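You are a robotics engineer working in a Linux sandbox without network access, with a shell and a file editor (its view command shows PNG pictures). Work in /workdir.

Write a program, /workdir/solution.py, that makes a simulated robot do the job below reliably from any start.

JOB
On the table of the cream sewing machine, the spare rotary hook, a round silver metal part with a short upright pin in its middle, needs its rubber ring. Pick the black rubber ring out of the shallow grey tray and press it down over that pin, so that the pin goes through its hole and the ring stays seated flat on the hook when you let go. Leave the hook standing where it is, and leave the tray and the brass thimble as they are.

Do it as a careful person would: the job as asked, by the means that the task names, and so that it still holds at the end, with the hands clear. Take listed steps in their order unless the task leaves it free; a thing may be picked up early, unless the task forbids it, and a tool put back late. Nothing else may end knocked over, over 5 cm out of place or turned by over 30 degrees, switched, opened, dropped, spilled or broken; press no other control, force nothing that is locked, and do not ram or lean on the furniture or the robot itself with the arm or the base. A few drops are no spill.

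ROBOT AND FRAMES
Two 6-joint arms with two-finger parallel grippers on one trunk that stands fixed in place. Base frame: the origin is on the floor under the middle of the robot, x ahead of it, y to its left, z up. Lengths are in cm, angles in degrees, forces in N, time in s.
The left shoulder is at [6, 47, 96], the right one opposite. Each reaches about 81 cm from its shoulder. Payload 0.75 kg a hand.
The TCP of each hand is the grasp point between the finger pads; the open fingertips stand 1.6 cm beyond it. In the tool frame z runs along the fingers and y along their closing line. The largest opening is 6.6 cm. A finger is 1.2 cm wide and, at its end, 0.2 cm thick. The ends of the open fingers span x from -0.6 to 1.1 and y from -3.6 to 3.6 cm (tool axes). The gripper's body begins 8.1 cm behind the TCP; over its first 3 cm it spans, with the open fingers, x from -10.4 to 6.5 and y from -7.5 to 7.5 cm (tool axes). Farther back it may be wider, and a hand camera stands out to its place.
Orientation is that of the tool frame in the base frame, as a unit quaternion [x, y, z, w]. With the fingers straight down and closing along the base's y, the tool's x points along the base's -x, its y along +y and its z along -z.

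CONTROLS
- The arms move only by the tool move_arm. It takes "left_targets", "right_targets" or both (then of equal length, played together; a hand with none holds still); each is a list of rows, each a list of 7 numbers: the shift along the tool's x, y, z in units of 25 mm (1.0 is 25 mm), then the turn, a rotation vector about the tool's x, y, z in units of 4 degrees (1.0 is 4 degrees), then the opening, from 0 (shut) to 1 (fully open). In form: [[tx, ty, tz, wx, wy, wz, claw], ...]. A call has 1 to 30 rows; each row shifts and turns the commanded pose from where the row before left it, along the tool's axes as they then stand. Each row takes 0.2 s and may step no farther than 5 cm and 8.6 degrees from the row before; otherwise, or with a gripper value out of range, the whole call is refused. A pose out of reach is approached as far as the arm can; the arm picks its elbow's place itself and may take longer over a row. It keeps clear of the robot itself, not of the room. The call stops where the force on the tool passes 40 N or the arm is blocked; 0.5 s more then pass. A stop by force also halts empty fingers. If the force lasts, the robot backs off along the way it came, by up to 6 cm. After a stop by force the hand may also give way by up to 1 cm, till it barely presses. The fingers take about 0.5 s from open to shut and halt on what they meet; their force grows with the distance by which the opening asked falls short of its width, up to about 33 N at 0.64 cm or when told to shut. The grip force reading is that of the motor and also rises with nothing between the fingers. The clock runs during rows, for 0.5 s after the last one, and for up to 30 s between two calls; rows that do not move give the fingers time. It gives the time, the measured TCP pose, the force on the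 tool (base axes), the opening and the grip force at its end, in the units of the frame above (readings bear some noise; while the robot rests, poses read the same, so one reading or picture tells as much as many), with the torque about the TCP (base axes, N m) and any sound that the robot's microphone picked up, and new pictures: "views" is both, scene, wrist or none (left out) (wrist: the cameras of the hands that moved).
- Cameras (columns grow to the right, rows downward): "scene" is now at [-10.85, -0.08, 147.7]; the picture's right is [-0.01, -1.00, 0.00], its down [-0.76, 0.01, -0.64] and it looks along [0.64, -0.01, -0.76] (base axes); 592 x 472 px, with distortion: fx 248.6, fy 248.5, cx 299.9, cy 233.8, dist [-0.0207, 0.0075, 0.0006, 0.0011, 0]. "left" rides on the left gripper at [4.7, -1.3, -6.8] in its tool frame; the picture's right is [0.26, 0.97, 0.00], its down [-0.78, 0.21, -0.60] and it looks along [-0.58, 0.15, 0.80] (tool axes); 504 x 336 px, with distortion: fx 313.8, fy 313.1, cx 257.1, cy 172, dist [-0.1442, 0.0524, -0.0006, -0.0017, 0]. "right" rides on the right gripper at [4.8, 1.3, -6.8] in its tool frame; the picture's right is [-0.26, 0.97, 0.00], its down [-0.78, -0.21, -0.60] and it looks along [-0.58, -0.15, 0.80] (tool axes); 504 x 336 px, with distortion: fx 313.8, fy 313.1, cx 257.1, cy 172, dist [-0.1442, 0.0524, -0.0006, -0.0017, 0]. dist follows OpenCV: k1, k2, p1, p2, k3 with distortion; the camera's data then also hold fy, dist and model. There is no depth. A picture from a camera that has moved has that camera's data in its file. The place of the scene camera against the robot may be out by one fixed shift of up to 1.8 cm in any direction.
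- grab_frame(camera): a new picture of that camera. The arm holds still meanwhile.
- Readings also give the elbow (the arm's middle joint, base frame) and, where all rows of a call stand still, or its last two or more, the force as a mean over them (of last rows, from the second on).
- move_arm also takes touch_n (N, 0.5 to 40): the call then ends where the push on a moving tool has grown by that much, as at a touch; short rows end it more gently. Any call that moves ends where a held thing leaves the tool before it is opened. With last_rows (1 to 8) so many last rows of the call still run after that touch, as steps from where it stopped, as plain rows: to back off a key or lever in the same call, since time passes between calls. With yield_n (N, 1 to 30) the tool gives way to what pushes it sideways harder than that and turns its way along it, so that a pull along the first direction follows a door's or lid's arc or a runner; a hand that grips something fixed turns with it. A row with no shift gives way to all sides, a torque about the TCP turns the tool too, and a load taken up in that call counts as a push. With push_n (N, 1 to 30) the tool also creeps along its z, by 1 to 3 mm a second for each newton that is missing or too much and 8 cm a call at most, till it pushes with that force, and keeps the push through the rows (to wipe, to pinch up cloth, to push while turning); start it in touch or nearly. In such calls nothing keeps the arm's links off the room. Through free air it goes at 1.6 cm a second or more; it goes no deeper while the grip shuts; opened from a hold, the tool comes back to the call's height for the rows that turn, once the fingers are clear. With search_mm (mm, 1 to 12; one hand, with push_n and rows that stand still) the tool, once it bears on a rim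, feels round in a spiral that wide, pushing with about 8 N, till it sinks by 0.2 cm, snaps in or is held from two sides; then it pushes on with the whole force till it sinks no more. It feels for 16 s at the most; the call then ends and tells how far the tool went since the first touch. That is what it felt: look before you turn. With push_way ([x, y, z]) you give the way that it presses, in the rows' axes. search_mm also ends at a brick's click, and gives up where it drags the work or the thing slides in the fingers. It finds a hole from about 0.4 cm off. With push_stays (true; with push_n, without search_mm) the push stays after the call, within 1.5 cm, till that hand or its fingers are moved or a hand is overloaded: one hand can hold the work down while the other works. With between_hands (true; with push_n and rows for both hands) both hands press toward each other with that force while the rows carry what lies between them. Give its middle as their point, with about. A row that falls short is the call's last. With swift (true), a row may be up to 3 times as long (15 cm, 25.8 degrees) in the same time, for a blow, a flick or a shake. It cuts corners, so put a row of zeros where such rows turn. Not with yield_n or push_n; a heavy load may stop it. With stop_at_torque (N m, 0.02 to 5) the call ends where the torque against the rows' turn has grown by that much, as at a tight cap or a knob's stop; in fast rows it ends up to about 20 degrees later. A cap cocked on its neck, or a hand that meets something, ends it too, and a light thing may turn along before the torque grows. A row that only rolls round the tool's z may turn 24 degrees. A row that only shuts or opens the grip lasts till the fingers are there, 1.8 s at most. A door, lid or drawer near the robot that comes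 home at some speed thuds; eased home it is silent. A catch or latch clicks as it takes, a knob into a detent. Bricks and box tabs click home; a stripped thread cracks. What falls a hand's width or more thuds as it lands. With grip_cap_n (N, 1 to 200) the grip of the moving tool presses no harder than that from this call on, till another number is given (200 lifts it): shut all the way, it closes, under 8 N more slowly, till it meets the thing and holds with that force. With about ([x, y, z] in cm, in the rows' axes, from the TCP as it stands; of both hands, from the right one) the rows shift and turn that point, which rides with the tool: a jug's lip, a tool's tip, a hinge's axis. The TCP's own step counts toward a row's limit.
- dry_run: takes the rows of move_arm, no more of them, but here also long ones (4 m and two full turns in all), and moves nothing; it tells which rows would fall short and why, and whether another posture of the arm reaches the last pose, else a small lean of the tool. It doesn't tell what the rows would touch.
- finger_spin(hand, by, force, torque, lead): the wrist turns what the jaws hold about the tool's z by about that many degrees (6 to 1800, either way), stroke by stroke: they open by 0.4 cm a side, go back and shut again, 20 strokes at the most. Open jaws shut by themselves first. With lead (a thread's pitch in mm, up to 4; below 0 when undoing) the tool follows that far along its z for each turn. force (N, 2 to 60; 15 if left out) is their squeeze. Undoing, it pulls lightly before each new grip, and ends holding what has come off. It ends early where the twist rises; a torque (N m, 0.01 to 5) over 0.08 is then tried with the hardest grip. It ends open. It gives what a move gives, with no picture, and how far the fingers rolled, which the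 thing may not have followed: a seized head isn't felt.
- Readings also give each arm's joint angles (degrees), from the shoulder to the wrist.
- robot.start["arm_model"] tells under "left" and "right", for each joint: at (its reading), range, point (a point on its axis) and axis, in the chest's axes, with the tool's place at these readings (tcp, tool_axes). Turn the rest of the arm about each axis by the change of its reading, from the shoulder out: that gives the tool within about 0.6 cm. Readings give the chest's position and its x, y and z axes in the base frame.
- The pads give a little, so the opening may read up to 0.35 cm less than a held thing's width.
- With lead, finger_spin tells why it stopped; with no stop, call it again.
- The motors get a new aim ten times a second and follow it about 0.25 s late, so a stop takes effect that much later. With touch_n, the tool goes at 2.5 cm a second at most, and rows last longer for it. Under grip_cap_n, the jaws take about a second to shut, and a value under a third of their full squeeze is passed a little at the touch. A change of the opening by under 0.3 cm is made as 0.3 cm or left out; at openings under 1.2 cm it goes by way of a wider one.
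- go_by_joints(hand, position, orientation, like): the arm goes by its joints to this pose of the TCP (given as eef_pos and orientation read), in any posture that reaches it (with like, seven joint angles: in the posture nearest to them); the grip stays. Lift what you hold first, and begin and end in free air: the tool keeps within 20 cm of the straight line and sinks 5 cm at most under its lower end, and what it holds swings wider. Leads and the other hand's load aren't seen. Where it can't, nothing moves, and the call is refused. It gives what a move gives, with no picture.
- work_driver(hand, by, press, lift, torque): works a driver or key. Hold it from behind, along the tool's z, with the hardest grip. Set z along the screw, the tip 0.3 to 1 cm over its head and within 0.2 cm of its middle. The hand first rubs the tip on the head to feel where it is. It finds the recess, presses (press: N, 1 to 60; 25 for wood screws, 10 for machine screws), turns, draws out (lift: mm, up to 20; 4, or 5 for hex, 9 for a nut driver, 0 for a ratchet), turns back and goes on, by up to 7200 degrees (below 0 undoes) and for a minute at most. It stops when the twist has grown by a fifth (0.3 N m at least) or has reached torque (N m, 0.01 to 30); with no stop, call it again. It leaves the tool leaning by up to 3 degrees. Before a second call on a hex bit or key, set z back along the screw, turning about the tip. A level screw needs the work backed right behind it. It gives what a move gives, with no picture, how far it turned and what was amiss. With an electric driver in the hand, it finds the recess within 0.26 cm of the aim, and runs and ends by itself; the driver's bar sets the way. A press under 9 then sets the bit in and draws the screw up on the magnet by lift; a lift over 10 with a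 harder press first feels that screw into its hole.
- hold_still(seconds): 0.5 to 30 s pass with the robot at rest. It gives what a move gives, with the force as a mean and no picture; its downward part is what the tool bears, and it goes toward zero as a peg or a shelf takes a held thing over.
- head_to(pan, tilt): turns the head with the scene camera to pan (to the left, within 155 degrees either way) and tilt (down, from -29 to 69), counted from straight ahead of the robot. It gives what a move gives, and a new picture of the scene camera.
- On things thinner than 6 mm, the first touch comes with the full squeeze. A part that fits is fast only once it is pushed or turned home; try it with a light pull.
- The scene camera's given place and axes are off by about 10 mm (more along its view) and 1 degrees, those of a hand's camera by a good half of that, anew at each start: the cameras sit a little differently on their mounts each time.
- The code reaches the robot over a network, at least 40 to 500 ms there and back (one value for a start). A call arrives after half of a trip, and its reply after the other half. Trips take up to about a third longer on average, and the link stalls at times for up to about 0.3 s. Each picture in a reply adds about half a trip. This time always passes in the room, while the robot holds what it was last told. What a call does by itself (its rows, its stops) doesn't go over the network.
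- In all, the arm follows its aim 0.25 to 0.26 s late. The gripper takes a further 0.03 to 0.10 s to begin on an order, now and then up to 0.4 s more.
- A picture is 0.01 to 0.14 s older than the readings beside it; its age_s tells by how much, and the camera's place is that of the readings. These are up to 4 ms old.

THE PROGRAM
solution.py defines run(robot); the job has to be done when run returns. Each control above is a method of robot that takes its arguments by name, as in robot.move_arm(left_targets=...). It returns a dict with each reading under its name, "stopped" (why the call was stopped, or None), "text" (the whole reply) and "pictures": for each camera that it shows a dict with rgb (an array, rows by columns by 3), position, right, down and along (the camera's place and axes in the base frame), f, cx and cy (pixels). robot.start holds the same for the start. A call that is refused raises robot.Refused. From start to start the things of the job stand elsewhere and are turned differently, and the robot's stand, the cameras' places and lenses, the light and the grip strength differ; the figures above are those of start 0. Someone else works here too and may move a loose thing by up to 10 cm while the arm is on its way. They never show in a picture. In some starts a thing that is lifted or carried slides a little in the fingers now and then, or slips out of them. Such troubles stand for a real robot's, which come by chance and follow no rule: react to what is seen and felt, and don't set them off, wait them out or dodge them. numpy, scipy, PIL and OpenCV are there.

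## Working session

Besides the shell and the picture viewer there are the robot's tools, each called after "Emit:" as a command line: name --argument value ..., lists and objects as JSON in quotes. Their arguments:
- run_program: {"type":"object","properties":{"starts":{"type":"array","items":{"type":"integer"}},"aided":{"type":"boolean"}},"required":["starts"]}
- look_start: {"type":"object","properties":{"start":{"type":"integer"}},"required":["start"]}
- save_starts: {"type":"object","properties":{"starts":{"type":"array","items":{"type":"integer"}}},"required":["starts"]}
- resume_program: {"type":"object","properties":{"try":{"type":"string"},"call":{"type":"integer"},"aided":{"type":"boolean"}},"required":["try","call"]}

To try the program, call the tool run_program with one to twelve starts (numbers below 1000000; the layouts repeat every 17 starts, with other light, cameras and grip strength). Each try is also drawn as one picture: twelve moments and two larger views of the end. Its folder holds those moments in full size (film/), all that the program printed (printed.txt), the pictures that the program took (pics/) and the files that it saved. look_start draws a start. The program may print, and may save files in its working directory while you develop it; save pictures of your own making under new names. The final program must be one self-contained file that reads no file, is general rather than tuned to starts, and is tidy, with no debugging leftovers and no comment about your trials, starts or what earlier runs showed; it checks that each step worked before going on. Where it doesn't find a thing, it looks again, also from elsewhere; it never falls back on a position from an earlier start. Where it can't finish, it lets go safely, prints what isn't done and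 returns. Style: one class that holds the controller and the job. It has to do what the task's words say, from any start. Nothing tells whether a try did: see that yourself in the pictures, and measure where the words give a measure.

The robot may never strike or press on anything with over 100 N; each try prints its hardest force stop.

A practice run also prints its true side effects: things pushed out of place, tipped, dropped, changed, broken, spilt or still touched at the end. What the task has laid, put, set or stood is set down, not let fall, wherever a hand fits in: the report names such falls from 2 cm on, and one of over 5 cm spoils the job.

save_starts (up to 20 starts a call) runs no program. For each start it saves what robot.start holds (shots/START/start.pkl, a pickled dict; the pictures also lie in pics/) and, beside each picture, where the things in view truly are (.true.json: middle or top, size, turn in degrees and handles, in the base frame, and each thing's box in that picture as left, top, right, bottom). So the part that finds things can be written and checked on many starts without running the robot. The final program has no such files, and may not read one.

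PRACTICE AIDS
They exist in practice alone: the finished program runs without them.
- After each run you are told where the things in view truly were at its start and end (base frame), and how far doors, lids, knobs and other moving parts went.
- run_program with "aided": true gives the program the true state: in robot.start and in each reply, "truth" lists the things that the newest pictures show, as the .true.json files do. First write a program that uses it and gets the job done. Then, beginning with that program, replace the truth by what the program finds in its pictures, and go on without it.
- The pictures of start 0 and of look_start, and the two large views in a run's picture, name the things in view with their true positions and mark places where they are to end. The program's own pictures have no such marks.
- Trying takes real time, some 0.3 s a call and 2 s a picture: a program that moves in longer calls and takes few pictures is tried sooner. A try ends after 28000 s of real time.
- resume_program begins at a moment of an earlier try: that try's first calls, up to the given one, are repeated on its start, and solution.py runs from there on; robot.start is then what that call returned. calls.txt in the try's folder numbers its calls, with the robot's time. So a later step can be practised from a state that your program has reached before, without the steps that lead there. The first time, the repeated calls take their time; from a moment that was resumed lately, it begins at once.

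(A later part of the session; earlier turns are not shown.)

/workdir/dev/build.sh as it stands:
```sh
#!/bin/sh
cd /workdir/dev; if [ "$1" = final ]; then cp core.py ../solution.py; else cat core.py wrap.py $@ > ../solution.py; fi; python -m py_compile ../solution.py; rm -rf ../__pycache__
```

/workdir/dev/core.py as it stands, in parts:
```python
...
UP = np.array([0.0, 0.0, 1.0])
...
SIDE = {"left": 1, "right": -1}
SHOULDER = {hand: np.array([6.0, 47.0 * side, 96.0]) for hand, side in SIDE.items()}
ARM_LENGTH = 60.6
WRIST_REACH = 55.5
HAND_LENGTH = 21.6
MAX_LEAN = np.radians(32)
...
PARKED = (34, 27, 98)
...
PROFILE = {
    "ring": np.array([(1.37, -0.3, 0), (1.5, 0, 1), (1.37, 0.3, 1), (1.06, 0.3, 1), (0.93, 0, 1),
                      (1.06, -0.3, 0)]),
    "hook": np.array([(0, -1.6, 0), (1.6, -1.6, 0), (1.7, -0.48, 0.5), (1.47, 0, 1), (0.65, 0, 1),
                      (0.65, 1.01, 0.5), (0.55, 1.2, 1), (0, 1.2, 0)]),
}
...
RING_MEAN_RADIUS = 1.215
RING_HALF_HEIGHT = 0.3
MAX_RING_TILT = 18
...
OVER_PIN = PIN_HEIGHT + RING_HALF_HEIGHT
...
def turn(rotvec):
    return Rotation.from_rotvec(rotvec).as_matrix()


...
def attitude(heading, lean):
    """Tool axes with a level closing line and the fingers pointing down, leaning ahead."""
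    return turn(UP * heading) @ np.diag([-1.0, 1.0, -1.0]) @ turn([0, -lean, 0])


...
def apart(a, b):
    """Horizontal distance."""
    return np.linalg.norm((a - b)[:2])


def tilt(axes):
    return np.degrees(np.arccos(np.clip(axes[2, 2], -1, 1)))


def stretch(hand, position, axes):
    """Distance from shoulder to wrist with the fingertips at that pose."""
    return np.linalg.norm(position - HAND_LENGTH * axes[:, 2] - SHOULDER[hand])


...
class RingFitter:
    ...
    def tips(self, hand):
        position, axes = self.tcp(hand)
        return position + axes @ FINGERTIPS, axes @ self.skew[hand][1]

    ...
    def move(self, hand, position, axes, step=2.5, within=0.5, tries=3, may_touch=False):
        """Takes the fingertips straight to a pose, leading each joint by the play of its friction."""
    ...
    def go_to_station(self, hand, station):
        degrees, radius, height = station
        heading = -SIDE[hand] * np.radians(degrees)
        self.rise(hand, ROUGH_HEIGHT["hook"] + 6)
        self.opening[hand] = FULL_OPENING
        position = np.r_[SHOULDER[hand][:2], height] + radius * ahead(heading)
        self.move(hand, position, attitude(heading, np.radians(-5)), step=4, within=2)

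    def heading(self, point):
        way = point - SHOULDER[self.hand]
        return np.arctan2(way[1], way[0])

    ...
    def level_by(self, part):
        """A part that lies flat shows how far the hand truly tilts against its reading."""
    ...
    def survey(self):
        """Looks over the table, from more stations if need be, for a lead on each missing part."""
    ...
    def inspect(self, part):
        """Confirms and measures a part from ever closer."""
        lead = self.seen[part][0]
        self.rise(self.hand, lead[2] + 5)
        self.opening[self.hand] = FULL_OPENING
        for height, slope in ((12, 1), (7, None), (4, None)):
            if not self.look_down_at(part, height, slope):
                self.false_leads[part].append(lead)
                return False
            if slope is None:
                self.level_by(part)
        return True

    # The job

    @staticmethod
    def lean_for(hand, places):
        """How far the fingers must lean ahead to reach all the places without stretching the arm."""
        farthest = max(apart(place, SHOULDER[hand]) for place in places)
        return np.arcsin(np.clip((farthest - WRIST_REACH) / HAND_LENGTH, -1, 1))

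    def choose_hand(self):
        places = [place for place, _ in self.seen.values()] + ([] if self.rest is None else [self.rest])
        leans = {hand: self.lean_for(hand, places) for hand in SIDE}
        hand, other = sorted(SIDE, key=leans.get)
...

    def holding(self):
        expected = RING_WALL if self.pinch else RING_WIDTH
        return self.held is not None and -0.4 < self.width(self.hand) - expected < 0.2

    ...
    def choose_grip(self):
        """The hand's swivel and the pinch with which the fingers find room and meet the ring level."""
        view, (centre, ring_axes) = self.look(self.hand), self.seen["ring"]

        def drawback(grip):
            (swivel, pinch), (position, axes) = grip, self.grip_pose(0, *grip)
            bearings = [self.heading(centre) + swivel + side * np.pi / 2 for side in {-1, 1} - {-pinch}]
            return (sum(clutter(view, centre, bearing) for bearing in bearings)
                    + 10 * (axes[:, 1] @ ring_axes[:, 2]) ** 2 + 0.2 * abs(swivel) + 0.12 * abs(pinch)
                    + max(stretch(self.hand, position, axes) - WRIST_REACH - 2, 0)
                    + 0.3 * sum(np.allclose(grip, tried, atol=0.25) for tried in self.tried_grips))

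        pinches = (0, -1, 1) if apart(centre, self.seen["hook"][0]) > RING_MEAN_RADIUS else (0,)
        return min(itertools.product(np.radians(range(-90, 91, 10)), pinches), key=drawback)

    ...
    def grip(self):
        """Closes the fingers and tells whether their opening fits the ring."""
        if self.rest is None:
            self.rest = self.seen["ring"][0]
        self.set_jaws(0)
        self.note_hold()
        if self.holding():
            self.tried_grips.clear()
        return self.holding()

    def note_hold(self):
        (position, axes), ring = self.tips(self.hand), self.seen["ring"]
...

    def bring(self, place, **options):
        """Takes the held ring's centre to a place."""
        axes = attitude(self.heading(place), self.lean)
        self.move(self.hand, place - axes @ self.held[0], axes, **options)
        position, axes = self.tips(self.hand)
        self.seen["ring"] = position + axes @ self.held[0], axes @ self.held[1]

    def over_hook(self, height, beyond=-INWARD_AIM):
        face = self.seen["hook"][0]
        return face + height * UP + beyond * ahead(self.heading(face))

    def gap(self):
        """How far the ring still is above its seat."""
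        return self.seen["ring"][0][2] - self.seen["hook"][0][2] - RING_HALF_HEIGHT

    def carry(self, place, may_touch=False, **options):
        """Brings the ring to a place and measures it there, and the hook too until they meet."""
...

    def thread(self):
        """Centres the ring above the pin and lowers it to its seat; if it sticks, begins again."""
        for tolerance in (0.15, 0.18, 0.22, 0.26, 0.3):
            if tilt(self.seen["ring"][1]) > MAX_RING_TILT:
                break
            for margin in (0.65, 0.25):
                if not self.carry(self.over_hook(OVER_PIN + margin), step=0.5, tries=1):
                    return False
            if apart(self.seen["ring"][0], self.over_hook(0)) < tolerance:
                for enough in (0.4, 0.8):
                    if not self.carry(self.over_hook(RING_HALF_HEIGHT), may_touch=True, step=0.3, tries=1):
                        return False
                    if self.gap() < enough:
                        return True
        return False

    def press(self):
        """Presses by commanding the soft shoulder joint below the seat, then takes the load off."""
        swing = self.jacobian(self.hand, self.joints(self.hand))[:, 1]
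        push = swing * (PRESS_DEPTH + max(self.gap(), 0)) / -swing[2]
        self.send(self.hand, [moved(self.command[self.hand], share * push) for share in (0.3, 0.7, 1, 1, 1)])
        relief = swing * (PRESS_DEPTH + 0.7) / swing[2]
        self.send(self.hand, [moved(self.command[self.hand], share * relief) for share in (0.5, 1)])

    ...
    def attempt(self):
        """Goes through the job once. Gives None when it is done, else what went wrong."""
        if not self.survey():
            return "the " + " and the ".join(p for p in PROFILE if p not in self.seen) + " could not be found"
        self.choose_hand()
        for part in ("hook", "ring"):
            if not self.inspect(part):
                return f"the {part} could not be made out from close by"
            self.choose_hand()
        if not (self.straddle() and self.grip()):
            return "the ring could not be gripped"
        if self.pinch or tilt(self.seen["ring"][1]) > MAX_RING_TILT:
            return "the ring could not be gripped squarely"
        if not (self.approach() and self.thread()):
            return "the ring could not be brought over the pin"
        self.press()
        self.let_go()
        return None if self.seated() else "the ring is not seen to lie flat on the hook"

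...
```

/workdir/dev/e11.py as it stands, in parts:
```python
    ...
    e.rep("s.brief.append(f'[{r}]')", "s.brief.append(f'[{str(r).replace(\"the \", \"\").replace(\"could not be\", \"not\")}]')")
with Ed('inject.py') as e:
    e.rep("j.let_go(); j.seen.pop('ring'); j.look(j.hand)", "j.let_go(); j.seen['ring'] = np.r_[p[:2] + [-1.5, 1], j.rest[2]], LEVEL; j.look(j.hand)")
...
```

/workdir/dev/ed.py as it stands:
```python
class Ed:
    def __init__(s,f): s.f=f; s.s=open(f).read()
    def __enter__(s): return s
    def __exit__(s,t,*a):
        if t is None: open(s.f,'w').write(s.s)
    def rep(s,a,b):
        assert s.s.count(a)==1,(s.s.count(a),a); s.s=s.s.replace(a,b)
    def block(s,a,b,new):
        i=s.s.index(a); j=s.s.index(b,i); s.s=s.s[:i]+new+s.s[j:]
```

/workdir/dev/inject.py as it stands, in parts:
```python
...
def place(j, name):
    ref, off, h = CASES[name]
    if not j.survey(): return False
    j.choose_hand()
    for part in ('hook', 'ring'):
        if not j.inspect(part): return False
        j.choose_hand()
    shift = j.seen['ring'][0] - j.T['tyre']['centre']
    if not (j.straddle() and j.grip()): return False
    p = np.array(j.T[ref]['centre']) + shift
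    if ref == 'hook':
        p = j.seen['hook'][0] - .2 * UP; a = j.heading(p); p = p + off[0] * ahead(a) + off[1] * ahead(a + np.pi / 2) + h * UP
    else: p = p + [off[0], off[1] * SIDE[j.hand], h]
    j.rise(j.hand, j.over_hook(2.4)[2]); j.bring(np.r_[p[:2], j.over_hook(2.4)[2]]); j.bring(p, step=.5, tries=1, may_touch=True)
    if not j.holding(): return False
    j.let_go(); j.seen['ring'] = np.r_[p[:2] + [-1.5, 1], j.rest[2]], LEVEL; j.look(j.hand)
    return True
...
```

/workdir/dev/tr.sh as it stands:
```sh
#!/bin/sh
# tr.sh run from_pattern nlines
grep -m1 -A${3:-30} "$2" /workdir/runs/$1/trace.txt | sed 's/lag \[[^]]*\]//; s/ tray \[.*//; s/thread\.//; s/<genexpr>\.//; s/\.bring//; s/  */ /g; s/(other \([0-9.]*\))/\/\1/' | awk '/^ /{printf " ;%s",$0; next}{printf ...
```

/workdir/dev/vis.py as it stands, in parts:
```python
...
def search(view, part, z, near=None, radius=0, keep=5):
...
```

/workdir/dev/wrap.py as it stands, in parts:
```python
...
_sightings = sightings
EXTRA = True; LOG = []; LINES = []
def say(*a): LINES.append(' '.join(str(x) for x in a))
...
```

```bash
cd /workdir/dev && cat > e12.py <<'EOF'
from ed import Ed
with Ed('core.py') as e:
    e.block('    @staticmethod\n    def lean_for', '    def holding(self)', '''    def lean_for(self, hand):
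        """How far the fingers must lean ahead to reach every place without stretching the arm."""
        places = [place for place, _ in self.seen.values()] + [self.rest]
        farthest = max(apart(place, SHOULDER[hand]) for place in places if place is not None)
        return np.arcsin(np.clip((farthest - WRIST_REACH) / HAND_LENGTH, -1, 1))

    def set_lean(self):
        self.lean = np.clip(self.lean_for(self.hand), 0, MAX_LEAN)

    def choose_hand(self):
        if self.hand is None or self.lean_for(self.hand) > MAX_LEAN:
            self.hand, other = sorted(SIDE, key=self.lean_for)
            self.go_to_station(other, PARKED)
        self.set_lean()

''')
    e.rep('''            if slope is None:
                self.level_by(part)
        return True
''', '''            if slope is None:
                self.level_by(part)
        self.set_lean()
        return True
''')
    e.rep('''        if not self.survey():
            return "the " + " and the ".join(p for p in PROFILE if p not in self.seen) + " could not be found"
        self.choose_hand()
        for part in ("hook", "ring"):
            if not self.inspect(part):
                return f"the {part} could not be made out from close by"
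            self.choose_hand()
''', '''        hook_measured_by = self.hand if "hook" in self.seen else None
        if not self.survey():
            missing = " and the ".join(part for part in PROFILE if part not in self.seen)
            return f"the {missing} could not be found"
        self.choose_hand()
        for part in ("ring",) if self.hand == hook_measured_by else ("hook", "ring"):
            if not self.inspect(part):
                return f"the {part} could not be made out from close by"
''')
    e.rep('''                    + max(stretch(self.hand, position, axes) - WRIST_REACH - 2, 0)
''', '''                    + (stretch(self.hand, position, axes) > ARM_LENGTH - 2)
''')
    e.rep('''        pinches = (0, -1, 1) if apart(centre, self.seen["hook"][0]) > RING_MEAN_RADIUS else (0,)
''', '''        # Only a ring that has gone astray is pinched, to be put back where there is room.
        astray = self.rest is not None and all(apart(centre, place) > RING_MEAN_RADIUS
                                               for place in (self.rest, self.seen["hook"][0]))
        pinches = (0, -1, 1) if astray else (0,)
''')
    e.block('    def bring(self', '    def over_hook', '''    def bring(self, place, **options):
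        """Takes the held ring's centre to a place, and tells whether it is still held."""
        if self.holding():
            axes = attitude(self.heading(place), self.lean)
            self.move(self.hand, place - axes @ self.held[0], axes, **options)
            position, axes = self.tips(self.hand)
            self.seen["ring"] = position + axes @ self.held[0], axes @ self.held[1]
        return self.holding()

''')
    e.rep('''        if self.holding():
            self.bring(place, may_touch=may_touch, **options)
        if not self.holding():
            return False
''', '''        if not self.bring(place, may_touch=may_touch, **options):
            return False
''')
EOF
python e12.py; awk 'length>105{print FILENAME": "FNR": "length}' core.py; python -m pyflakes core.py 2>&1 | head
```

```text
core.py: 282: 106
core.py: 283: 107
core.py: 300: 108
core.py: 328: 108
core.py: 443: 106
core.py: 485: 106
core.py: 541: 107
core.py: 676: 110
core.py: 737: 107
core.py: 749: 107
core.py: 759: 109
python3.13: No module named pyflakes
```

```bash
cd /workdir/dev && cat > desc.py <<'EOF'
import glob,re,sys,numpy as np
from core import *
np.set_printoptions(precision=2,suppress=True,linewidth=220,floatmode='fixed',sign=' ')
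vec=lambda s: np.array([float(x) for x in re.split(r'[ ,]+',s.strip())])
rows=[]
for f in sorted(sum([glob.glob('/workdir/runs/'+p+'/trace.txt') for p in sys.argv[1:]],[])):
    L=open(f).read().split('\n'); ev=[]
    for l in L:
        if 'thread.carry.bring' in l:
            v=[vec(x) for x in re.findall(r'\[([-\d. ,e+]+)\]',l)]
            ev.append(dict(hand={'l':'left','r':'right'}[l.split()[1]],t=float(l.split()[0]),p=v[0],err=v[1],lag=v[2],ring=v[3] if len(v)>3 else None,hook=v[4] if len(v)>4 else None,tilt=re.search(r'\] (\d+) hook',l),stop='stopped' in l))
        elif 'ring-hook' in l and ev and 'rh' not in ev[-1]: ev[-1]['rh']=vec(re.search(r'\[([^]]*)\]',l)[1])
    for a,b in zip(ev,ev[1:]):
        dz=(b['p']-b['err']-a['p'])[2]
        if dz<-1.1 and b['t']-a['t']<8 and 'rh' in a:
            w=a['p']-SHOULDER[a['hand']]; R=turn(UP*np.arctan2(w[1],w[0]))
            hm=np.linalg.norm(b['hook']-a['hook']) if b['hook'] is not None else -1
            bad=b['stop'] or hm>.15 or b['err'][2]>.4
            rows.append(np.r_[a['rh']@R,(b['p']-a['p'])@R,b['err']@R,hm,np.linalg.norm(w[:2]),bad])
            if bad: print(f[14:-10],'pre',a['rh']@R,'drift',((b['p']-a['p'])@R)[:2],'err',b['err']@R,'hook moved %.2f'%hm,'r %.0f'%np.linalg.norm(w[:2]),b['tilt'] and b['tilt'][1],'lag',a['lag'][:4],b['lag'][:4])
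A=np.array(rows); g=A[A[:,-1]==0]; print(len(A),len(g)); print('mean',g.mean(0)); print('std ',g.std(0))
EOF
python desc.py '01[789]*' '02*'
```

```text
018_start107 pre [-0.20 -0.03  1.43] drift [ 0.12  0.13] err [ 0.01  0.08  0.04] hook moved 0.20 r 54 13 lag [-0.20 -0.50 -0.30  1.10] [-0.10  0.40 -0.30  0.50]
018_start109 pre [-0.20  0.00  1.62] drift [ 0.20 -0.02] err [ 0.08 -0.02  0.02] hook moved 0.22 r 38 2 lag [ 0.10 -1.90  0.70  0.30] [ 0.10  0.30  0.00  0.50]
018_start110 pre [-0.11  0.05  1.83] drift [-0.03 -0.10] err [-0.04 -0.04  0.00] hook moved 0.22 r 44 8 lag [ 0.30  0.60  0.30  0.50] [ 0.30  0.70 -0.20  0.40]
018_start111 pre [-0.12 -0.04  1.90] drift [-0.25  0.08] err [-0.30  0.06 -0.10] hook moved 0.57 r 48 2 lag [ 0.10  0.60  0.30  0.70] [-0.10  0.70 -0.00  1.30]
019_start3 pre [-0.09 -0.12  1.67] drift [ 0.00  0.38] err [-0.06  0.25  0.09] hook moved 0.20 r 41 14 lag [-0.20  0.40  0.70  1.20] [ 0.00  0.60  0.50  0.70]
020_start116 pre [-0.04 -0.11  2.08] drift [ 0.33 -0.06] err [ 0.33 -0.17  0.47] hook moved -1.00 r 57 None lag [-0.10  0.70 -0.50  0.30] [-0.00 -0.00 -0.00 -0.00]
022_start12 pre [ 0.09 -0.02  1.46] drift [-0.00 -0.12] err [ 0.13 -0.12  0.20] hook moved 0.22 r 52 14 lag [ 0.20  1.00 -0.60  1.60] [ 0.00  1.20  0.30  2.50]
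37 30
mean [-0.06 -0.03  1.80 -0.00  0.01 -1.45 -0.02 -0.02  0.06  0.04 48.82  0.00]
std  [ 0.08  0.06  0.14  0.11  0.09  0.14  0.09  0.07  0.10  0.06  4.88  0.00]
```

```bash
cd /workdir/dev && cat > e13.py <<'EOF'
from ed import Ed
with Ed('core.py') as e:
    e.block('    def thread(self)', '    def press(self)', '''    def askew(self):
        return tilt(self.seen["ring"][1]) > MAX_RING_TILT

    def thread(self):
        """Centres the ring on the pin's tip and lowers it to its seat; if it strays, begins again."""
        for tolerance in (0.15, 0.18, 0.22, 0.26, 0.3):
            for margin, slack in ((0.65, np.inf), (0.25, 0), (-0.15, 0.12)):
                place = self.over_hook(OVER_PIN + margin)
                if self.askew() or not self.carry(place, may_touch=margin < 0, step=0.5, tries=1):
                    return False
                if apart(self.seen["ring"][0], self.over_hook(0)) > tolerance + slack:
                    break
            else:
                seat = self.over_hook(RING_HALF_HEIGHT)
                for enough in (0.4, 0.8):
                    if not self.carry(seat, may_touch=True, step=0.3, tries=1):
                        return False
                    if self.gap() < enough:
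                        return True
        return False

''')
    e.rep('if self.pinch or tilt(self.seen["ring"][1]) > MAX_RING_TILT:', 'if self.pinch or self.askew():')
with Ed('inject.py') as e:
    e.rep('''        if not j.inspect(part): return False
        j.choose_hand()
''','''        if not j.inspect(part): return False
''')
EOF
python e13.py; sed -i 's/^EXTRA = True/EXTRA = False/' wrap.py; cp core.py core_v023.py; ./build.sh
```

```text
(no output)
```

Emit:
run_program --starts '[120,121,122,123,124,125,126,127,128,129]' --aided true

```text
start 120: the program ran to its end; ended at 79 s after 42 calls; force stops 0; side effects: none; picture: runs/023_start120/film.png
truly, at the start (base frame, cm): new winder tyre middle [39.0, 5.0, 73.7], turned -90.0 degrees; new rotary hook middle [28.5, 17.0, 74.4], turned 95.0 degrees; coverstitch machine foot lifter middle [59.9, 3.7, 92.2], turned to 70.0 degrees (shut 0.0, open 70.0); new thimble middle [32.0, -11.0, 74.0], turned -90.0 degrees; label tray middle [39.0, 5.0, 73.5], turned 0.0 degrees; coverstitch machine needle bar middle [62.0, -5.0, 88.6], slid to 0.0 (shut 0.0, open 2.4); coverstitch machine presser foot middle [62.0, -3.5, 86.3], slid to 1.2 (shut 0.0, open 1.2)
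truly, at the end (base frame, cm): new winder tyre middle [28.7, 17.0, 74.9], turned -93.0 degrees; new rotary hook middle [28.7, 17.0, 74.4], turned 95.0 degrees; new thimble middle [32.0, -11.0, 74.0], turned -90.0 degrees; label tray middle [39.0, 5.0, 73.5], turned 0.0 degrees; coverstitch machine foot lifter middle [59.9, 3.7, 92.2], turned to 70.0 degrees (shut 0.0, open 70.0); coverstitch machine needle bar middle [62.0, -5.0, 88.6], slid to 0.0 (shut 0.0, open 2.4)
truly, parts that move: coverstitch machine foot lifter turns from 0 (shut) to 70 (open) degrees: 70 at the start, 70 to 70 on the way, 70 at the end; coverstitch machine needle bar slides from 0 (shut) to 24 (open) mm: 0 at the start, 0 to 0 on the way, 0 at the end; coverstitch machine presser foot slides from 0 (shut) to 12 (open) mm: 12 at the start, 12 to 12 on the way, 12 at the end; coverstitch machine looper cover turns from 0 (shut) to 85 (open) degrees: 0 at the start, 0 to 0 on the way, 0 at the end
Done: the ring is seated on the hook.
left mount 1.00 0 Fmax 22 [None]

start 121: the program ran to its end; ended at 85 s after 46 calls; force stops 0; side effects: none; picture: runs/023_start121/film.png
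truly, at the start (base frame, cm): new winder tyre middle [49.0, 11.4, 73.7], turned -90.0 degrees; new rotary hook middle [39.7, 20.7, 74.4], turned -158.0 degrees; new thimble middle [42.0, -4.6, 74.0], turned -90.0 degrees; coverstitch machine foot lifter middle [64.9, -1.3, 92.2], turned to 70.0 degrees (shut 0.0, open 70.0); label tray middle [49.0, 11.4, 73.5], turned 0.0 degrees; coverstitch machine needle bar middle [67.0, -10.0, 88.6], slid to 0.0 (shut 0.0, open 2.4); coverstitch machine presser foot middle [67.0, -8.5, 86.3], slid to 1.2 (shut 0.0, open 1.2); coverstitch machine first tension knob middle [76.0, -14.1, 100.5], turned to 90.0 degrees (shut 0.0, open 180.0)
truly, at the end (base frame, cm): new winder tyre middle [39.5, 20.7, 74.9], turned -88.0 degrees; new rotary hook middle [39.7, 20.7, 74.4], turned -158.0 degrees; label tray middle [49.0, 11.4, 73.5], turned 0.0 degrees; new thimble middle [42.0, -4.6, 74.0], turned -90.0 degrees
truly, parts that move: coverstitch machine foot lifter turns from 0 (shut) to 70 (open) degrees: 70 at the start, 70 to 70 on the way, 70 at the end; coverstitch machine needle bar slides from 0 (shut) to 24 (open) mm: 0 at the start, 0 to 0 on the way, 0 at the end; coverstitch machine presser foot slides from 0 (shut) to 12 (open) mm: 12 at the start, 12 to 12 on the way, 12 at the end; coverstitch machine first tension knob turns from 0 (shut) to 180 (open) degrees: 90 at the start, 90 to 90 on the way, 90 at the end; coverstitch machine looper cover turns from 0 (shut) to 85 (open) degrees: 0 at the start, 0 to 0 on the way, 0 at the end
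Done: the ring is seated on the hook.
left mount 0.91 0 Fmax 29 [None]

start 122: the program ran to its end; ended at 81 s after 46 calls; force stops 0; side effects: none; picture: runs/023_start122/film.png
truly, at the start (base frame, cm): new winder tyre middle [44.0, 3.3, 73.7], turned -90.0 degrees; new rotary hook middle [31.2, 14.8, 74.4], turned -137.0 degrees; coverstitch machine foot lifter middle [59.9, -6.3, 92.2], turned to 70.0 degrees (shut 0.0, open 70.0); new thimble middle [37.0, -12.7, 74.0], turned -90.0 degrees; coverstitch machine needle bar middle [62.0, -15.0, 88.6], slid to 0.0 (shut 0.0, open 2.4); label tray middle [44.0, 3.3, 73.5], turned 0.0 degrees; coverstitch machine presser foot middle [62.0, -13.5, 86.3], slid to 1.2 (shut 0.0, open 1.2)
truly, at the end (base frame, cm): new winder tyre middle [31.3, 14.9, 74.9], turned -91.0 degrees; new rotary hook middle [31.2, 14.9, 74.4], turned -137.0 degrees; new thimble middle [37.0, -12.7, 74.0], turned -90.0 degrees; coverstitch machine needle bar middle [62.0, -15.0, 88.6], slid to 0.0 (shut 0.0, open 2.4); coverstitch machine presser foot middle [62.0, -13.5, 86.3], slid to 1.2 (shut 0.0, open 1.2); coverstitch machine foot lifter middle [59.9, -6.3, 92.2], turned to 70.0 degrees (shut 0.0, open 70.0); coverstitch machine feed dog middle [62.0, -14.9, 81.6], slid to 0.0 (shut -0.6, open 0.6); label tray middle [44.0, 3.3, 73.5], turned 0.0 degrees; coverstitch machine first tension knob middle [71.0, -19.1, 100.5], turned to 90.0 degrees (shut 0.0, open 180.0)
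truly, parts that move: coverstitch machine foot lifter turns from 0 (shut) to 70 (open) degrees: 70 at the start, 70 to 70 on the way, 70 at the end; coverstitch machine needle bar slides from 0 (shut) to 24 (open) mm: 0 at the start, 0 to 0 on the way, 0 at the end; coverstitch machine presser foot slides from 0 (shut) to 12 (open) mm: 12 at the start, 12 to 12 on the way, 12 at the end; coverstitch machine looper cover turns from 0 (shut) to 85 (open) degrees: 0 at the start, 0 to 0 on the way, 0 at the end; coverstitch machine feed dog slides from -6 (shut) to 6 (open) mm: 0 at the start, 0 to 0 on the way, 0 at the end; coverstitch machine first tension knob turns from 0 (shut) to 180 (open) degrees: 90 at the start, 90 to 90 on the way, 90 at the end
Done: the ring is seated on the hook.
left mount 0.96 6 Fmax 26 [None]

start 123: the program ran to its end; ended at 71 s after 43 calls; force stops 0; side effects: none; picture: runs/023_start123/film.png
truly, at the start (base frame, cm): new winder tyre middle [49.0, 5.6, 73.7], turned -90.0 degrees; new rotary hook middle [37.4, 14.9, 74.4], turned -119.0 degrees; new thimble middle [42.0, -10.4, 74.0], turned -90.0 degrees; label tray middle [49.0, 5.6, 73.5], turned 0.0 degrees; coverstitch machine foot lifter middle [64.9, -6.3, 92.2], turned to 70.0 degrees (shut 0.0, open 70.0); coverstitch machine needle bar middle [67.0, -15.0, 88.6], slid to 0.0 (shut 0.0, open 2.4); coverstitch machine presser foot middle [67.0, -13.5, 86.3], slid to 1.2 (shut 0.0, open 1.2)
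truly, at the end (base frame, cm): new winder tyre middle [37.5, 14.9, 74.9], turned -91.0 degrees; new rotary hook middle [37.4, 14.9, 74.4], turned -118.0 degrees; new thimble middle [42.0, -10.4, 74.0], turned -90.0 degrees; label tray middle [49.0, 5.6, 73.5], turned 0.0 degrees; coverstitch machine presser foot middle [67.0, -13.5, 86.3], slid to 1.2 (shut 0.0, open 1.2); coverstitch machine foot lifter middle [64.9, -6.3, 92.2], turned to 70.0 degrees (shut 0.0, open 70.0)
truly, parts that move: coverstitch machine foot lifter turns from 0 (shut) to 70 (open) degrees: 70 at the start, 70 to 70 on the way, 70 at the end; coverstitch machine needle bar slides from 0 (shut) to 24 (open) mm: 0 at the start, 0 to 0 on the way, 0 at the end; coverstitch machine presser foot slides from 0 (shut) to 12 (open) mm: 12 at the start, 12 to 12 on the way, 12 at the end; coverstitch machine first tension knob turns from 0 (shut) to 180 (open) degrees: 90 at the start, 90 to 90 on the way, 90 at the end
Done: the ring is seated on the hook.
left mount 0.92 10 Fmax 25 [None]

start 124: the program ran to its end; ended at 98 s after 52 calls; force stops 0; side effects: none; picture: runs/023_start124/film.png
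truly, at the start (base frame, cm): new winder tyre middle [49.0, 9.3, 73.7], turned -90.0 degrees; new rotary hook middle [31.3, -1.1, 74.4], turned 51.0 degrees; new thimble middle [42.0, -6.7, 74.0], turned -90.0 degrees; coverstitch machine foot lifter middle [64.9, -6.3, 92.2], turned to 70.0 degrees (shut 0.0, open 70.0); label tray middle [49.0, 9.3, 73.5], turned 0.0 degrees; coverstitch machine needle bar middle [67.0, -15.0, 88.6], slid to 0.0 (shut 0.0, open 2.4); coverstitch machine presser foot middle [67.0, -13.5, 86.3], slid to 1.2 (shut 0.0, open 1.2); coverstitch machine feed dog middle [67.0, -14.9, 81.6], slid to 0.0 (shut -0.6, open 0.6); coverstitch machine first tension knob middle [76.0, -19.1, 100.5], turned to 90.0 degrees (shut 0.0, open 180.0); coverstitch machine looper cover middle [79.0, -22.2, 77.2], turned to 0.0 degrees (shut 0.0, open 85.0)
truly, at the end (base frame, cm): new winder tyre middle [31.4, -1.1, 74.9], turned -111.0 degrees; new rotary hook middle [31.3, -1.1, 74.4], turned 52.0 degrees; new thimble middle [42.0, -6.7, 74.0], turned -90.0 degrees; label tray middle [49.0, 9.3, 73.5], turned 0.0 degrees; coverstitch machine presser foot middle [67.0, -13.5, 86.3], slid to 1.2 (shut 0.0, open 1.2); coverstitch machine foot lifter middle [64.9, -6.3, 92.2], turned to 70.0 degrees (shut 0.0, open 70.0)
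truly, parts that move: coverstitch machine foot lifter turns from 0 (shut) to 70 (open) degrees: 70 at the start, 70 to 70 on the way, 70 at the end; coverstitch machine needle bar slides from 0 (shut) to 24 (open) mm: 0 at the start, 0 to 0 on the way, 0 at the end; coverstitch machine presser foot slides from 0 (shut) to 12 (open) mm: 12 at the start, 12 to 12 on the way, 12 at the end; coverstitch machine feed dog slides from -6 (shut) to 6 (open) mm: 0 at the start, 0 to 0 on the way, 0 at the end; coverstitch machine first tension knob turns from 0 (shut) to 180 (open) degrees: 90 at the start, 90 to 90 on the way, 90 at the end; coverstitch machine looper cover turns from 0 (shut) to 85 (open) degrees: 0 at the start, 0 to 0 on the way, 0 at the end
Done: the ring is seated on the hook.
left mount 0.98 4 Fmax 26 [None]

start 125: the program ran to its end; ended at 97 s after 56 calls; force stops 0; side effects: none; picture: runs/023_start125/film.png
truly, at the start (base frame, cm): new winder tyre middle [46.8, 0.0, 73.7], turned -90.0 degrees; new rotary hook middle [36.7, 4.3, 74.4], turned -95.0 degrees; new thimble middle [39.8, -16.0, 74.0], turned -90.0 degrees; label tray middle [46.8, 0.0, 73.5], turned 0.0 degrees; coverstitch machine foot lifter middle [69.9, -1.3, 92.2], turned to 70.0 degrees (shut 0.0, open 70.0); coverstitch machine needle bar middle [72.0, -10.0, 88.6], slid to 0.0 (shut 0.0, open 2.4); coverstitch machine presser foot middle [72.0, -8.5, 86.3], slid to 1.2 (shut 0.0, open 1.2)
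truly, at the end (base frame, cm): new winder tyre middle [36.6, 4.5, 74.9], turned -94.0 degrees; new rotary hook middle [36.6, 4.4, 74.4], turned -94.0 degrees; new thimble middle [39.8, -16.0, 74.0], turned -90.0 degrees; label tray middle [46.8, 0.0, 73.5], turned 0.0 degrees
truly, parts that move: coverstitch machine foot lifter turns from 0 (shut) to 70 (open) degrees: 70 at the start, 70 to 70 on the way, 70 at the end; coverstitch machine needle bar slides from 0 (shut) to 24 (open) mm: 0 at the start, 0 to 0 on the way, 0 at the end; coverstitch machine presser foot slides from 0 (shut) to 12 (open) mm: 12 at the start, 12 to 12 on the way, 12 at the end; coverstitch machine first tension knob turns from 0 (shut) to 180 (open) degrees: 90 at the start, 90 to 90 on the way, 90 at the end; coverstitch machine looper cover turns from 0 (shut) to 85 (open) degrees: 0 at the start, 0 to 0 on the way, 0 at the end
Done: the ring is seated on the hook.
left mount 0.98 16 Fmax 27 [None]

start 126: the program ran to its end; ended at 95 s after 46 calls; force stops 0; side effects: none; picture: runs/023_start126/film.png
truly, at the start (base frame, cm): new winder tyre middle [49.0, 20.8, 73.7], turned -90.0 degrees; new rotary hook middle [33.7, 19.7, 74.4], turned 155.0 degrees; new thimble middle [42.0, 4.8, 74.0], turned -90.0 degrees; label tray middle [49.0, 20.8, 73.5], turned 0.0 degrees; coverstitch machine foot lifter middle [64.9, 3.7, 92.2], turned to 70.0 degrees (shut 0.0, open 70.0); coverstitch machine presser foot middle [67.0, -3.5, 86.3], slid to 1.2 (shut 0.0, open 1.2)
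truly, at the end (base frame, cm): new winder tyre middle [33.8, 19.7, 74.9], turned -104.0 degrees; new rotary hook middle [33.8, 19.7, 74.4], turned 155.0 degrees; label tray middle [49.0, 20.8, 73.5], turned 0.0 degrees; new thimble middle [42.0, 4.8, 74.0], turned -90.0 degrees
truly, parts that move: coverstitch machine foot lifter turns from 0 (shut) to 70 (open) degrees: 70 at the start, 70 to 70 on the way, 70 at the end; coverstitch machine presser foot slides from 0 (shut) to 12 (open) mm: 12 at the start, 12 to 12 on the way, 12 at the end; coverstitch machine looper cover turns from 0 (shut) to 85 (open) degrees: 0 at the start, 0 to 0 on the way, 0 at the end
Done: the ring is seated on the hook.
left mount 0.98 0 Fmax 21 [None]

start 127: the program ran to its end; ended at 86 s after 42 calls; force stops 0; side effects: none; picture: runs/023_start127/film.png
truly, at the start (base frame, cm): new winder tyre middle [49.0, 4.8, 73.7], turned -90.0 degrees; new rotary hook middle [37.9, 15.5, 74.4], turned 124.0 degrees; new thimble middle [42.0, -11.2, 74.0], turned -90.0 degrees; coverstitch machine foot lifter middle [64.9, -6.3, 92.2], turned to 70.0 degrees (shut 0.0, open 70.0); label tray middle [49.0, 4.8, 73.5], turned 0.0 degrees; coverstitch machine needle bar middle [67.0, -15.0, 88.6], slid to 0.0 (shut 0.0, open 2.4); coverstitch machine presser foot middle [67.0, -13.5, 86.3], slid to 1.2 (shut 0.0, open 1.2); coverstitch machine first tension knob middle [76.0, -19.1, 100.5], turned to 90.0 degrees (shut 0.0, open 180.0)
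truly, at the end (base frame, cm): new winder tyre middle [37.8, 15.7, 74.9], turned -90.0 degrees; new rotary hook middle [37.9, 15.5, 74.4], turned 124.0 degrees; new thimble middle [42.0, -11.2, 74.0], turned -90.0 degrees; label tray middle [49.0, 4.8, 73.5], turned 0.0 degrees; coverstitch machine presser foot middle [67.0, -13.5, 86.3], slid to 1.2 (shut 0.0, open 1.2); coverstitch machine foot lifter middle [64.9, -6.3, 92.2], turned to 70.0 degrees (shut 0.0, open 70.0)
truly, parts that move: coverstitch machine foot lifter turns from 0 (shut) to 70 (open) degrees: 70 at the start, 70 to 70 on the way, 70 at the end; coverstitch machine needle bar slides from 0 (shut) to 24 (open) mm: 0 at the start, 0 to 0 on the way, 0 at the end; coverstitch machine presser foot slides from 0 (shut) to 12 (open) mm: 12 at the start, 12 to 12 on the way, 12 at the end; coverstitch machine first tension knob turns from 0 (shut) to 180 (open) degrees: 90 at the start, 90 to 90 on the way, 90 at the end; coverstitch machine looper cover turns from 0 (shut) to 85 (open) degrees: 0 at the start, 0 to 0 on the way, 0 at the end
Done: the ring is seated on the hook.
left mount 0.98 12 Fmax 32 [None]

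start 128: the program ran to its end; ended at 73 s after 42 calls; force stops 0; side effects: none; picture: runs/023_start128/film.png
truly, at the start (base frame, cm): new winder tyre middle [49.2, 0.0, 73.7], turned -90.0 degrees; new rotary hook middle [39.6, 11.3, 74.4], turned -172.0 degrees; new thimble middle [42.2, -16.0, 74.0], turned -90.0 degrees; label tray middle [49.2, 0.0, 73.5], turned 0.0 degrees; coverstitch machine foot lifter middle [69.9, -1.3, 92.2], turned to 70.0 degrees (shut 0.0, open 70.0); coverstitch machine needle bar middle [72.0, -10.0, 88.6], slid to 0.0 (shut 0.0, open 2.4); coverstitch machine presser foot middle [72.0, -8.5, 86.3], slid to 1.2 (shut 0.0, open 1.2)
truly, at the end (base frame, cm): new winder tyre middle [39.6, 11.3, 74.9], turned -90.0 degrees; new rotary hook middle [39.6, 11.3, 74.4], turned -172.0 degrees; new thimble middle [42.2, -16.0, 74.0], turned -90.0 degrees
truly, parts that move: coverstitch machine foot lifter turns from 0 (shut) to 70 (open) degrees: 70 at the start, 70 to 70 on the way, 70 at the end; coverstitch machine needle bar slides from 0 (shut) to 24 (open) mm: 0 at the start, 0 to 0 on the way, 0 at the end; coverstitch machine presser foot slides from 0 (shut) to 12 (open) mm: 12 at the start, 12 to 12 on the way, 12 at the end; coverstitch machine first tension knob turns from 0 (shut) to 180 (open) degrees: 90 at the start, 90 to 90 on the way, 90 at the end; coverstitch machine looper cover turns from 0 (shut) to 85 (open) degrees: 0 at the start, 0 to 0 on the way, 0 at the end; coverstitch machine feed dog slides from -6 (shut) to 6 (open) mm: 0 at the start, 0 to 0 on the way, 0 at the end
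Done: the ring is seated on the hook.
left mount 0.99 20 Fmax 29 [None]

start 129: the program ran to its end; ended at 119 s after 70 calls; force stops 0; side effects: none; picture: runs/023_start129/film.png
truly, at the start (base frame, cm): new winder tyre middle [54.0, -7.4, 73.7], turned -90.0 degrees; new rotary hook middle [36.1, 0.2, 74.4], turned -141.0 degrees; new thimble middle [47.0, -23.4, 74.0], turned -90.0 degrees; label tray middle [54.0, -7.4, 73.5], turned 0.0 degrees; coverstitch machine presser foot middle [72.0, -8.5, 86.3], slid to 1.2 (shut 0.0, open 1.2); coverstitch machine foot lifter middle [69.9, -1.3, 92.2], turned to 70.0 degrees (shut 0.0, open 70.0); coverstitch machine first tension knob middle [81.0, -14.1, 100.5], turned to 90.0 degrees (shut 0.0, open 180.0)
truly, at the end (base frame, cm): new winder tyre middle [36.2, 0.3, 74.9], turned -53.0 degrees; new rotary hook middle [36.1, 0.3, 74.4], turned -141.0 degrees; new thimble middle [47.0, -23.4, 74.0], turned -90.0 degrees; label tray middle [53.9, -7.1, 73.5], turned 0.0 degrees
truly, parts that move: coverstitch machine presser foot slides from 0 (shut) to 12 (open) mm: 12 at the start, 12 to 12 on the way, 12 at the end; coverstitch machine foot lifter turns from 0 (shut) to 70 (open) degrees: 70 at the start, 70 to 70 on the way, 70 at the end; coverstitch machine first tension knob turns from 0 (shut) to 180 (open) degrees: 90 at the start, 90 to 90 on the way, 90 at the end; coverstitch machine needle bar slides from 0 (shut) to 24 (open) mm: 0 at the start, 0 to 0 on the way, 0 at the end; coverstitch machine looper cover turns from 0 (shut) to 85 (open) degrees: 0 at the start, 0 to 0 on the way, 0 at the end; coverstitch machine second tension knob turns from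 0 (shut) to 180 (open) degrees: 90 at the start, 90 to 90 on the way, 90 at the end; coverstitch machine feed dog slides from -6 (shut) to 6 (open) mm: 0 at the start, 0 to 0 on the way, 0 at the end
Done: the ring is seated on the hook.
right mount 0.92 17 Fmax 26 LOST:inspect:hook [ring not gripped] G-20,0 [None]
```

```bash
cd /workdir/dev && ./tr.sh 023_start129 "straddle" 50 | grep "straddle\|ATT\|grip" | sed 's/ hook \[[^]]*\]//' | cut -c1-200; for d in ../runs/023*; do echo -n "$(basename $d) "; grep -c "thread.carry" $d/trace.txt | tr '\n' ' '; grep " press " $d/trace.txt | head -1 | grep -o "F [0-9]* [-0-9]*" | tr '\n' ' '; grep -A2 "seated" $d/trace.txt | tail -2 | sed 's/true.*//; s/  */ /g' | tr '\n' ' '; echo; done
```

```text
48.1 r straddle [53.19 -8.22 75.59] err [0.14 0.03 0.01] F 23 3 w 4.2 | ring [54.0, -7.4, 73.7] 0 ; ring 0.83 /0.17 [0.7 0.3] in hand [-0.17 0.09 1.91] corner 1.93
50.6 r straddle [53.67 -7.76 74.58] err [0.15 0.08 0.09] F 9 4 w 4.2 | ring [54.0, -7.4, 73.7] 0 ; ring 0.82 /0.16 [ 0.3 -0.1] in hand [0.14 0.04 0.82] corner 0.98
53.6 r straddle [53.95 -7.48 73.91] err [0.09 0.06 0.28] F 21 5 w 4.2 | ring [54.0, -7.4, 73.7] 0 ; ring 0.83 /0.23 [1.1 0.8] in hand [ 0.35 0.03 -0.03] corner 0.23
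55.5 r straddle [53.91 -7.52 73.93] err [0.1 0.05 0.22] F 11 1 w 4.2 | ring [54.0, -7.4, 73.7] 0 ; ring 0.83 /0.26 [0.2 0.4] in hand [0.26 0.01 0.08] corner 0.31
57.4 r straddle [53.95 -7.55 73.86] err [ 0.09 -0.01 0.21] F 24 4 w 4.2 | ring [54.0, -7.4, 73.7] 0 ; ring 0.82 /0.09 [0.3 0.6] in hand [ 0.27 0.05 -0.03] corner 0.21
ATTEMPT the ring could not be gripped right 16.95965957902729
69.2 r inspect.look_down_at [52.01 -9.04 77.76] err [-0.08 0.06 -0.01] F 22 2 w 6.6 | ring [54.0, -7.4, 73.7] 0 ; ring 0.87 /0.09 [ 0.4 -0.3]| ring [54.0, -7.4, 73.7] 0 hook [36.1, 0.2] ; grip -20.0 0
72.5 r straddle [53.02 -8.04 75.63] err [ 0.11 -0.04 -0.01] F 5 4 w 4.2 | ring [54.0, -7.4, 73.7] 0 ; ring 0.90 /0.20 [0.9 0.5] in hand [-0.16 0.18 2.01] corner 2.04
75.0 r straddle [53.27 -7.75 74.41] err [-0.18 -0.04 -0.02] F 23 4 w 4.2 | ring [54.0, -7.4, 73.7] 0 ; ring 0.89 /0.00 [0.1 0.1] in hand [-0.26 -0. 0.84] corner 0.89
77.9 r straddle [53.91 -7.41 73.62] err [0.02 0.12 0.07] F 26 4 w 4.2 | ring [54.0, -7.4, 73.7] 0 ; ring 0.87 /0.27 [0.4 0.4] in hand [ 0.19 -0.09 -0.19] corner 0.03
80.5 r grip.set_jaws [54.04 -7.49 73.6 ] F 15 4 w 2.83 
023_start120 4 F 17 16  ring 0.80 (other 0.00) [28.39 16.42 74.85] [ 0.2 -1.7]  ring-hook [0.22 0.08 0.22]  
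023_start121 4 F 17 12  ring 0.87 (other 0.39) [39.32 21.48 75.14] [-0.8 -0.5]  ring-hook [-0.2 0.09 0.24]  
023_start122 6 F 20 15  ring 0.72 (other 0.32) [31.25 15.1 74.94] [1. 2.1]  ring-hook [0.11 0.19 0.08]  
023_start123 4 F 17 17  ring 0.77 (other 0.30) [37.18 15.22 74.83] [ 1.4 -1. ]  ring-hook [-0.09 0.01 0.4 ]  
023_start124 7 F 12 10  ring 0.83 (other 0.34) [30.99 -1.14 75.13] [ 0.3 -0.6]  ring-hook [ 0.06 -0.06 0.23]  
023_start125 9 F 19 13  ring 0.82 (other 0.29) [36.59 5.33 74.79] [ 0.1 -0.4]  ring-hook [-0.01 0.17 0.35]  
023_start126 6 F 14 13  ring 0.80 (other 0.40) [33.58 20.33 75.27] [ 0. -0.5]  ring-hook [0.05 0.04 0.16]  
023_start127 4 F 15 14  ring 0.81 (other 0.00) [37.8 16.15 74.8 ] [0.7 0.3]  ring-hook [-0.2 0.07 0.29]  
023_start128 4 F 19 10  ring 0.85 (other 0.00) [39.93 12.81 74.59] [ 0.1 -0.2]  ring-hook [-0.06 0.07 0.24]  
023_start129 6 F 11 9  ring 0.72 (other 0.23) [36. -0.12 75.11] [0.8 0.6]  ring-hook [-0.03 -0.08 0.35]  
```

```bash
cd /workdir/dev && awk 'length>100{print FNR": "$0}' core.py; python - <<'EOF'
import ast,re
s=open('core.py').read(); t=ast.parse(s)
names=[n.name for n in ast.walk(t) if isinstance(n,ast.FunctionDef)]+[x.id for n in t.body if isinstance(n,ast.Assign) for x in n.targets if isinstance(x,ast.Name)]
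print([n for n in names if len(re.findall(r'\b'+n+r'\b',s))<2])
EOF
```

```text
206:                 foot = radius * ahead(bearing + side * np.arccos(min(1, radius / span))) + height * UP
265:     """Refines a model's pose; a stage is blur and spreads in pixels and degrees. Gives score, pose."""
282:             trials = np.vstack([best, trials + random.standard_normal(trials.shape, np.float32) / 2 ** k])
283:             merit = strength(sample(slope, pixels + np.tensordot(trials, flow, 1)), normals, signs) @ shown
291:     """The places at about that height, near a pixel, that look most like the part standing level."""
297:         if ray[2] > -0.3 or not 5 < distance < 60 or np.linalg.norm(around - middle) > within + tile / 2:
300:         centres = np.array(list(itertools.product(range(-tile // 2, tile // 2, stride), repeat=2))) + middle
328:         return [((place, LEVEL), []) for place in scan(view, part, ROUGH_HEIGHT[part], np.zeros(2), np.inf)]
337:                   for place in [expected[0]] + places[:3] for bearing in np.radians(range(0, 360, 45))]
342:     """Scores and poses of what may be the part, near an expected pose or anywhere, likeliest first."""
443:             count = int(max(np.linalg.norm(way[:3]) / 4.8, np.degrees(np.linalg.norm(way[3:])) / 8.2)) + 1
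468:         """Takes the fingertips straight to a pose, leading each joint by the play of its friction."""
477:             count = int(max(np.linalg.norm(way[:3]) / step, np.degrees(np.linalg.norm(way[3:])) / 6)) + 1
485:                 poses.append(moved(moved(here, way * share), self.jacobian(hand, joints + lag / 2) @ lag))
531:         """Score and pose of the hand's camera, relative to the fingertips, before any is measured."""
537:         """Takes a picture. The clearest sight of the fingertips so far tells where the camera sits."""
541:             score, (offset, _) = fit(make_view(picture, eye, camera_axes), lambda _: finger_edges(opening),
576:         """Merit and place of a part's best lead; one that came to nothing before counts for less."""
577:         ranked = [(score - 0.2 * sum(apart(place, other) < 4 for other in self.false_leads[part]), place)
649:         offset = [0.6 * share, pinch * RING_MEAN_RADIUS, 0.49 * share + FLOOR_GAP - RING_HALF_HEIGHT]
650:         return self.above(centre + turn(UP * (self.heading(centre) + swivel)) @ offset, height, swivel)
653:         """The hand's swivel and the pinch with which the fingers find room and meet the ring level."""
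658:             bearings = [self.heading(centre) + swivel + side * np.pi / 2 for side in {-1, 1} - {-pinch}]
660:                     + 10 * (axes[:, 1] @ ring_axes[:, 2]) ** 2 + 0.2 * abs(swivel) + 0.12 * abs(pinch)
671:         """Comes down with a finger on either side of the ring or its wall, looking after every step."""
676:         for height, step, aside, above in ((2.0, 1.2, 1.0, 1.0), (0.8, 0.5, 0.45, 0.5), (0, 0.3, 0.33, 0.12)):
678:                 self.move(self.hand, *self.grip_pose(height, *grip), step, tries=1, may_touch=not height)
737:         return self.carry(self.over_hook(height, (2.3 - height * np.sin(angle)) / np.cos(angle)), step=1.5)
743:         """Centres the ring on the pin's tip and lowers it to its seat; if it strays, begins again."""
764:         self.send(self.hand, [moved(self.command[self.hand], share * push) for share in (0.3, 0.7, 1, 1, 1)])
775:         """Sets a ring that is still held down where it lay, or notes where it fell; opens the hand."""
['__init__']
```

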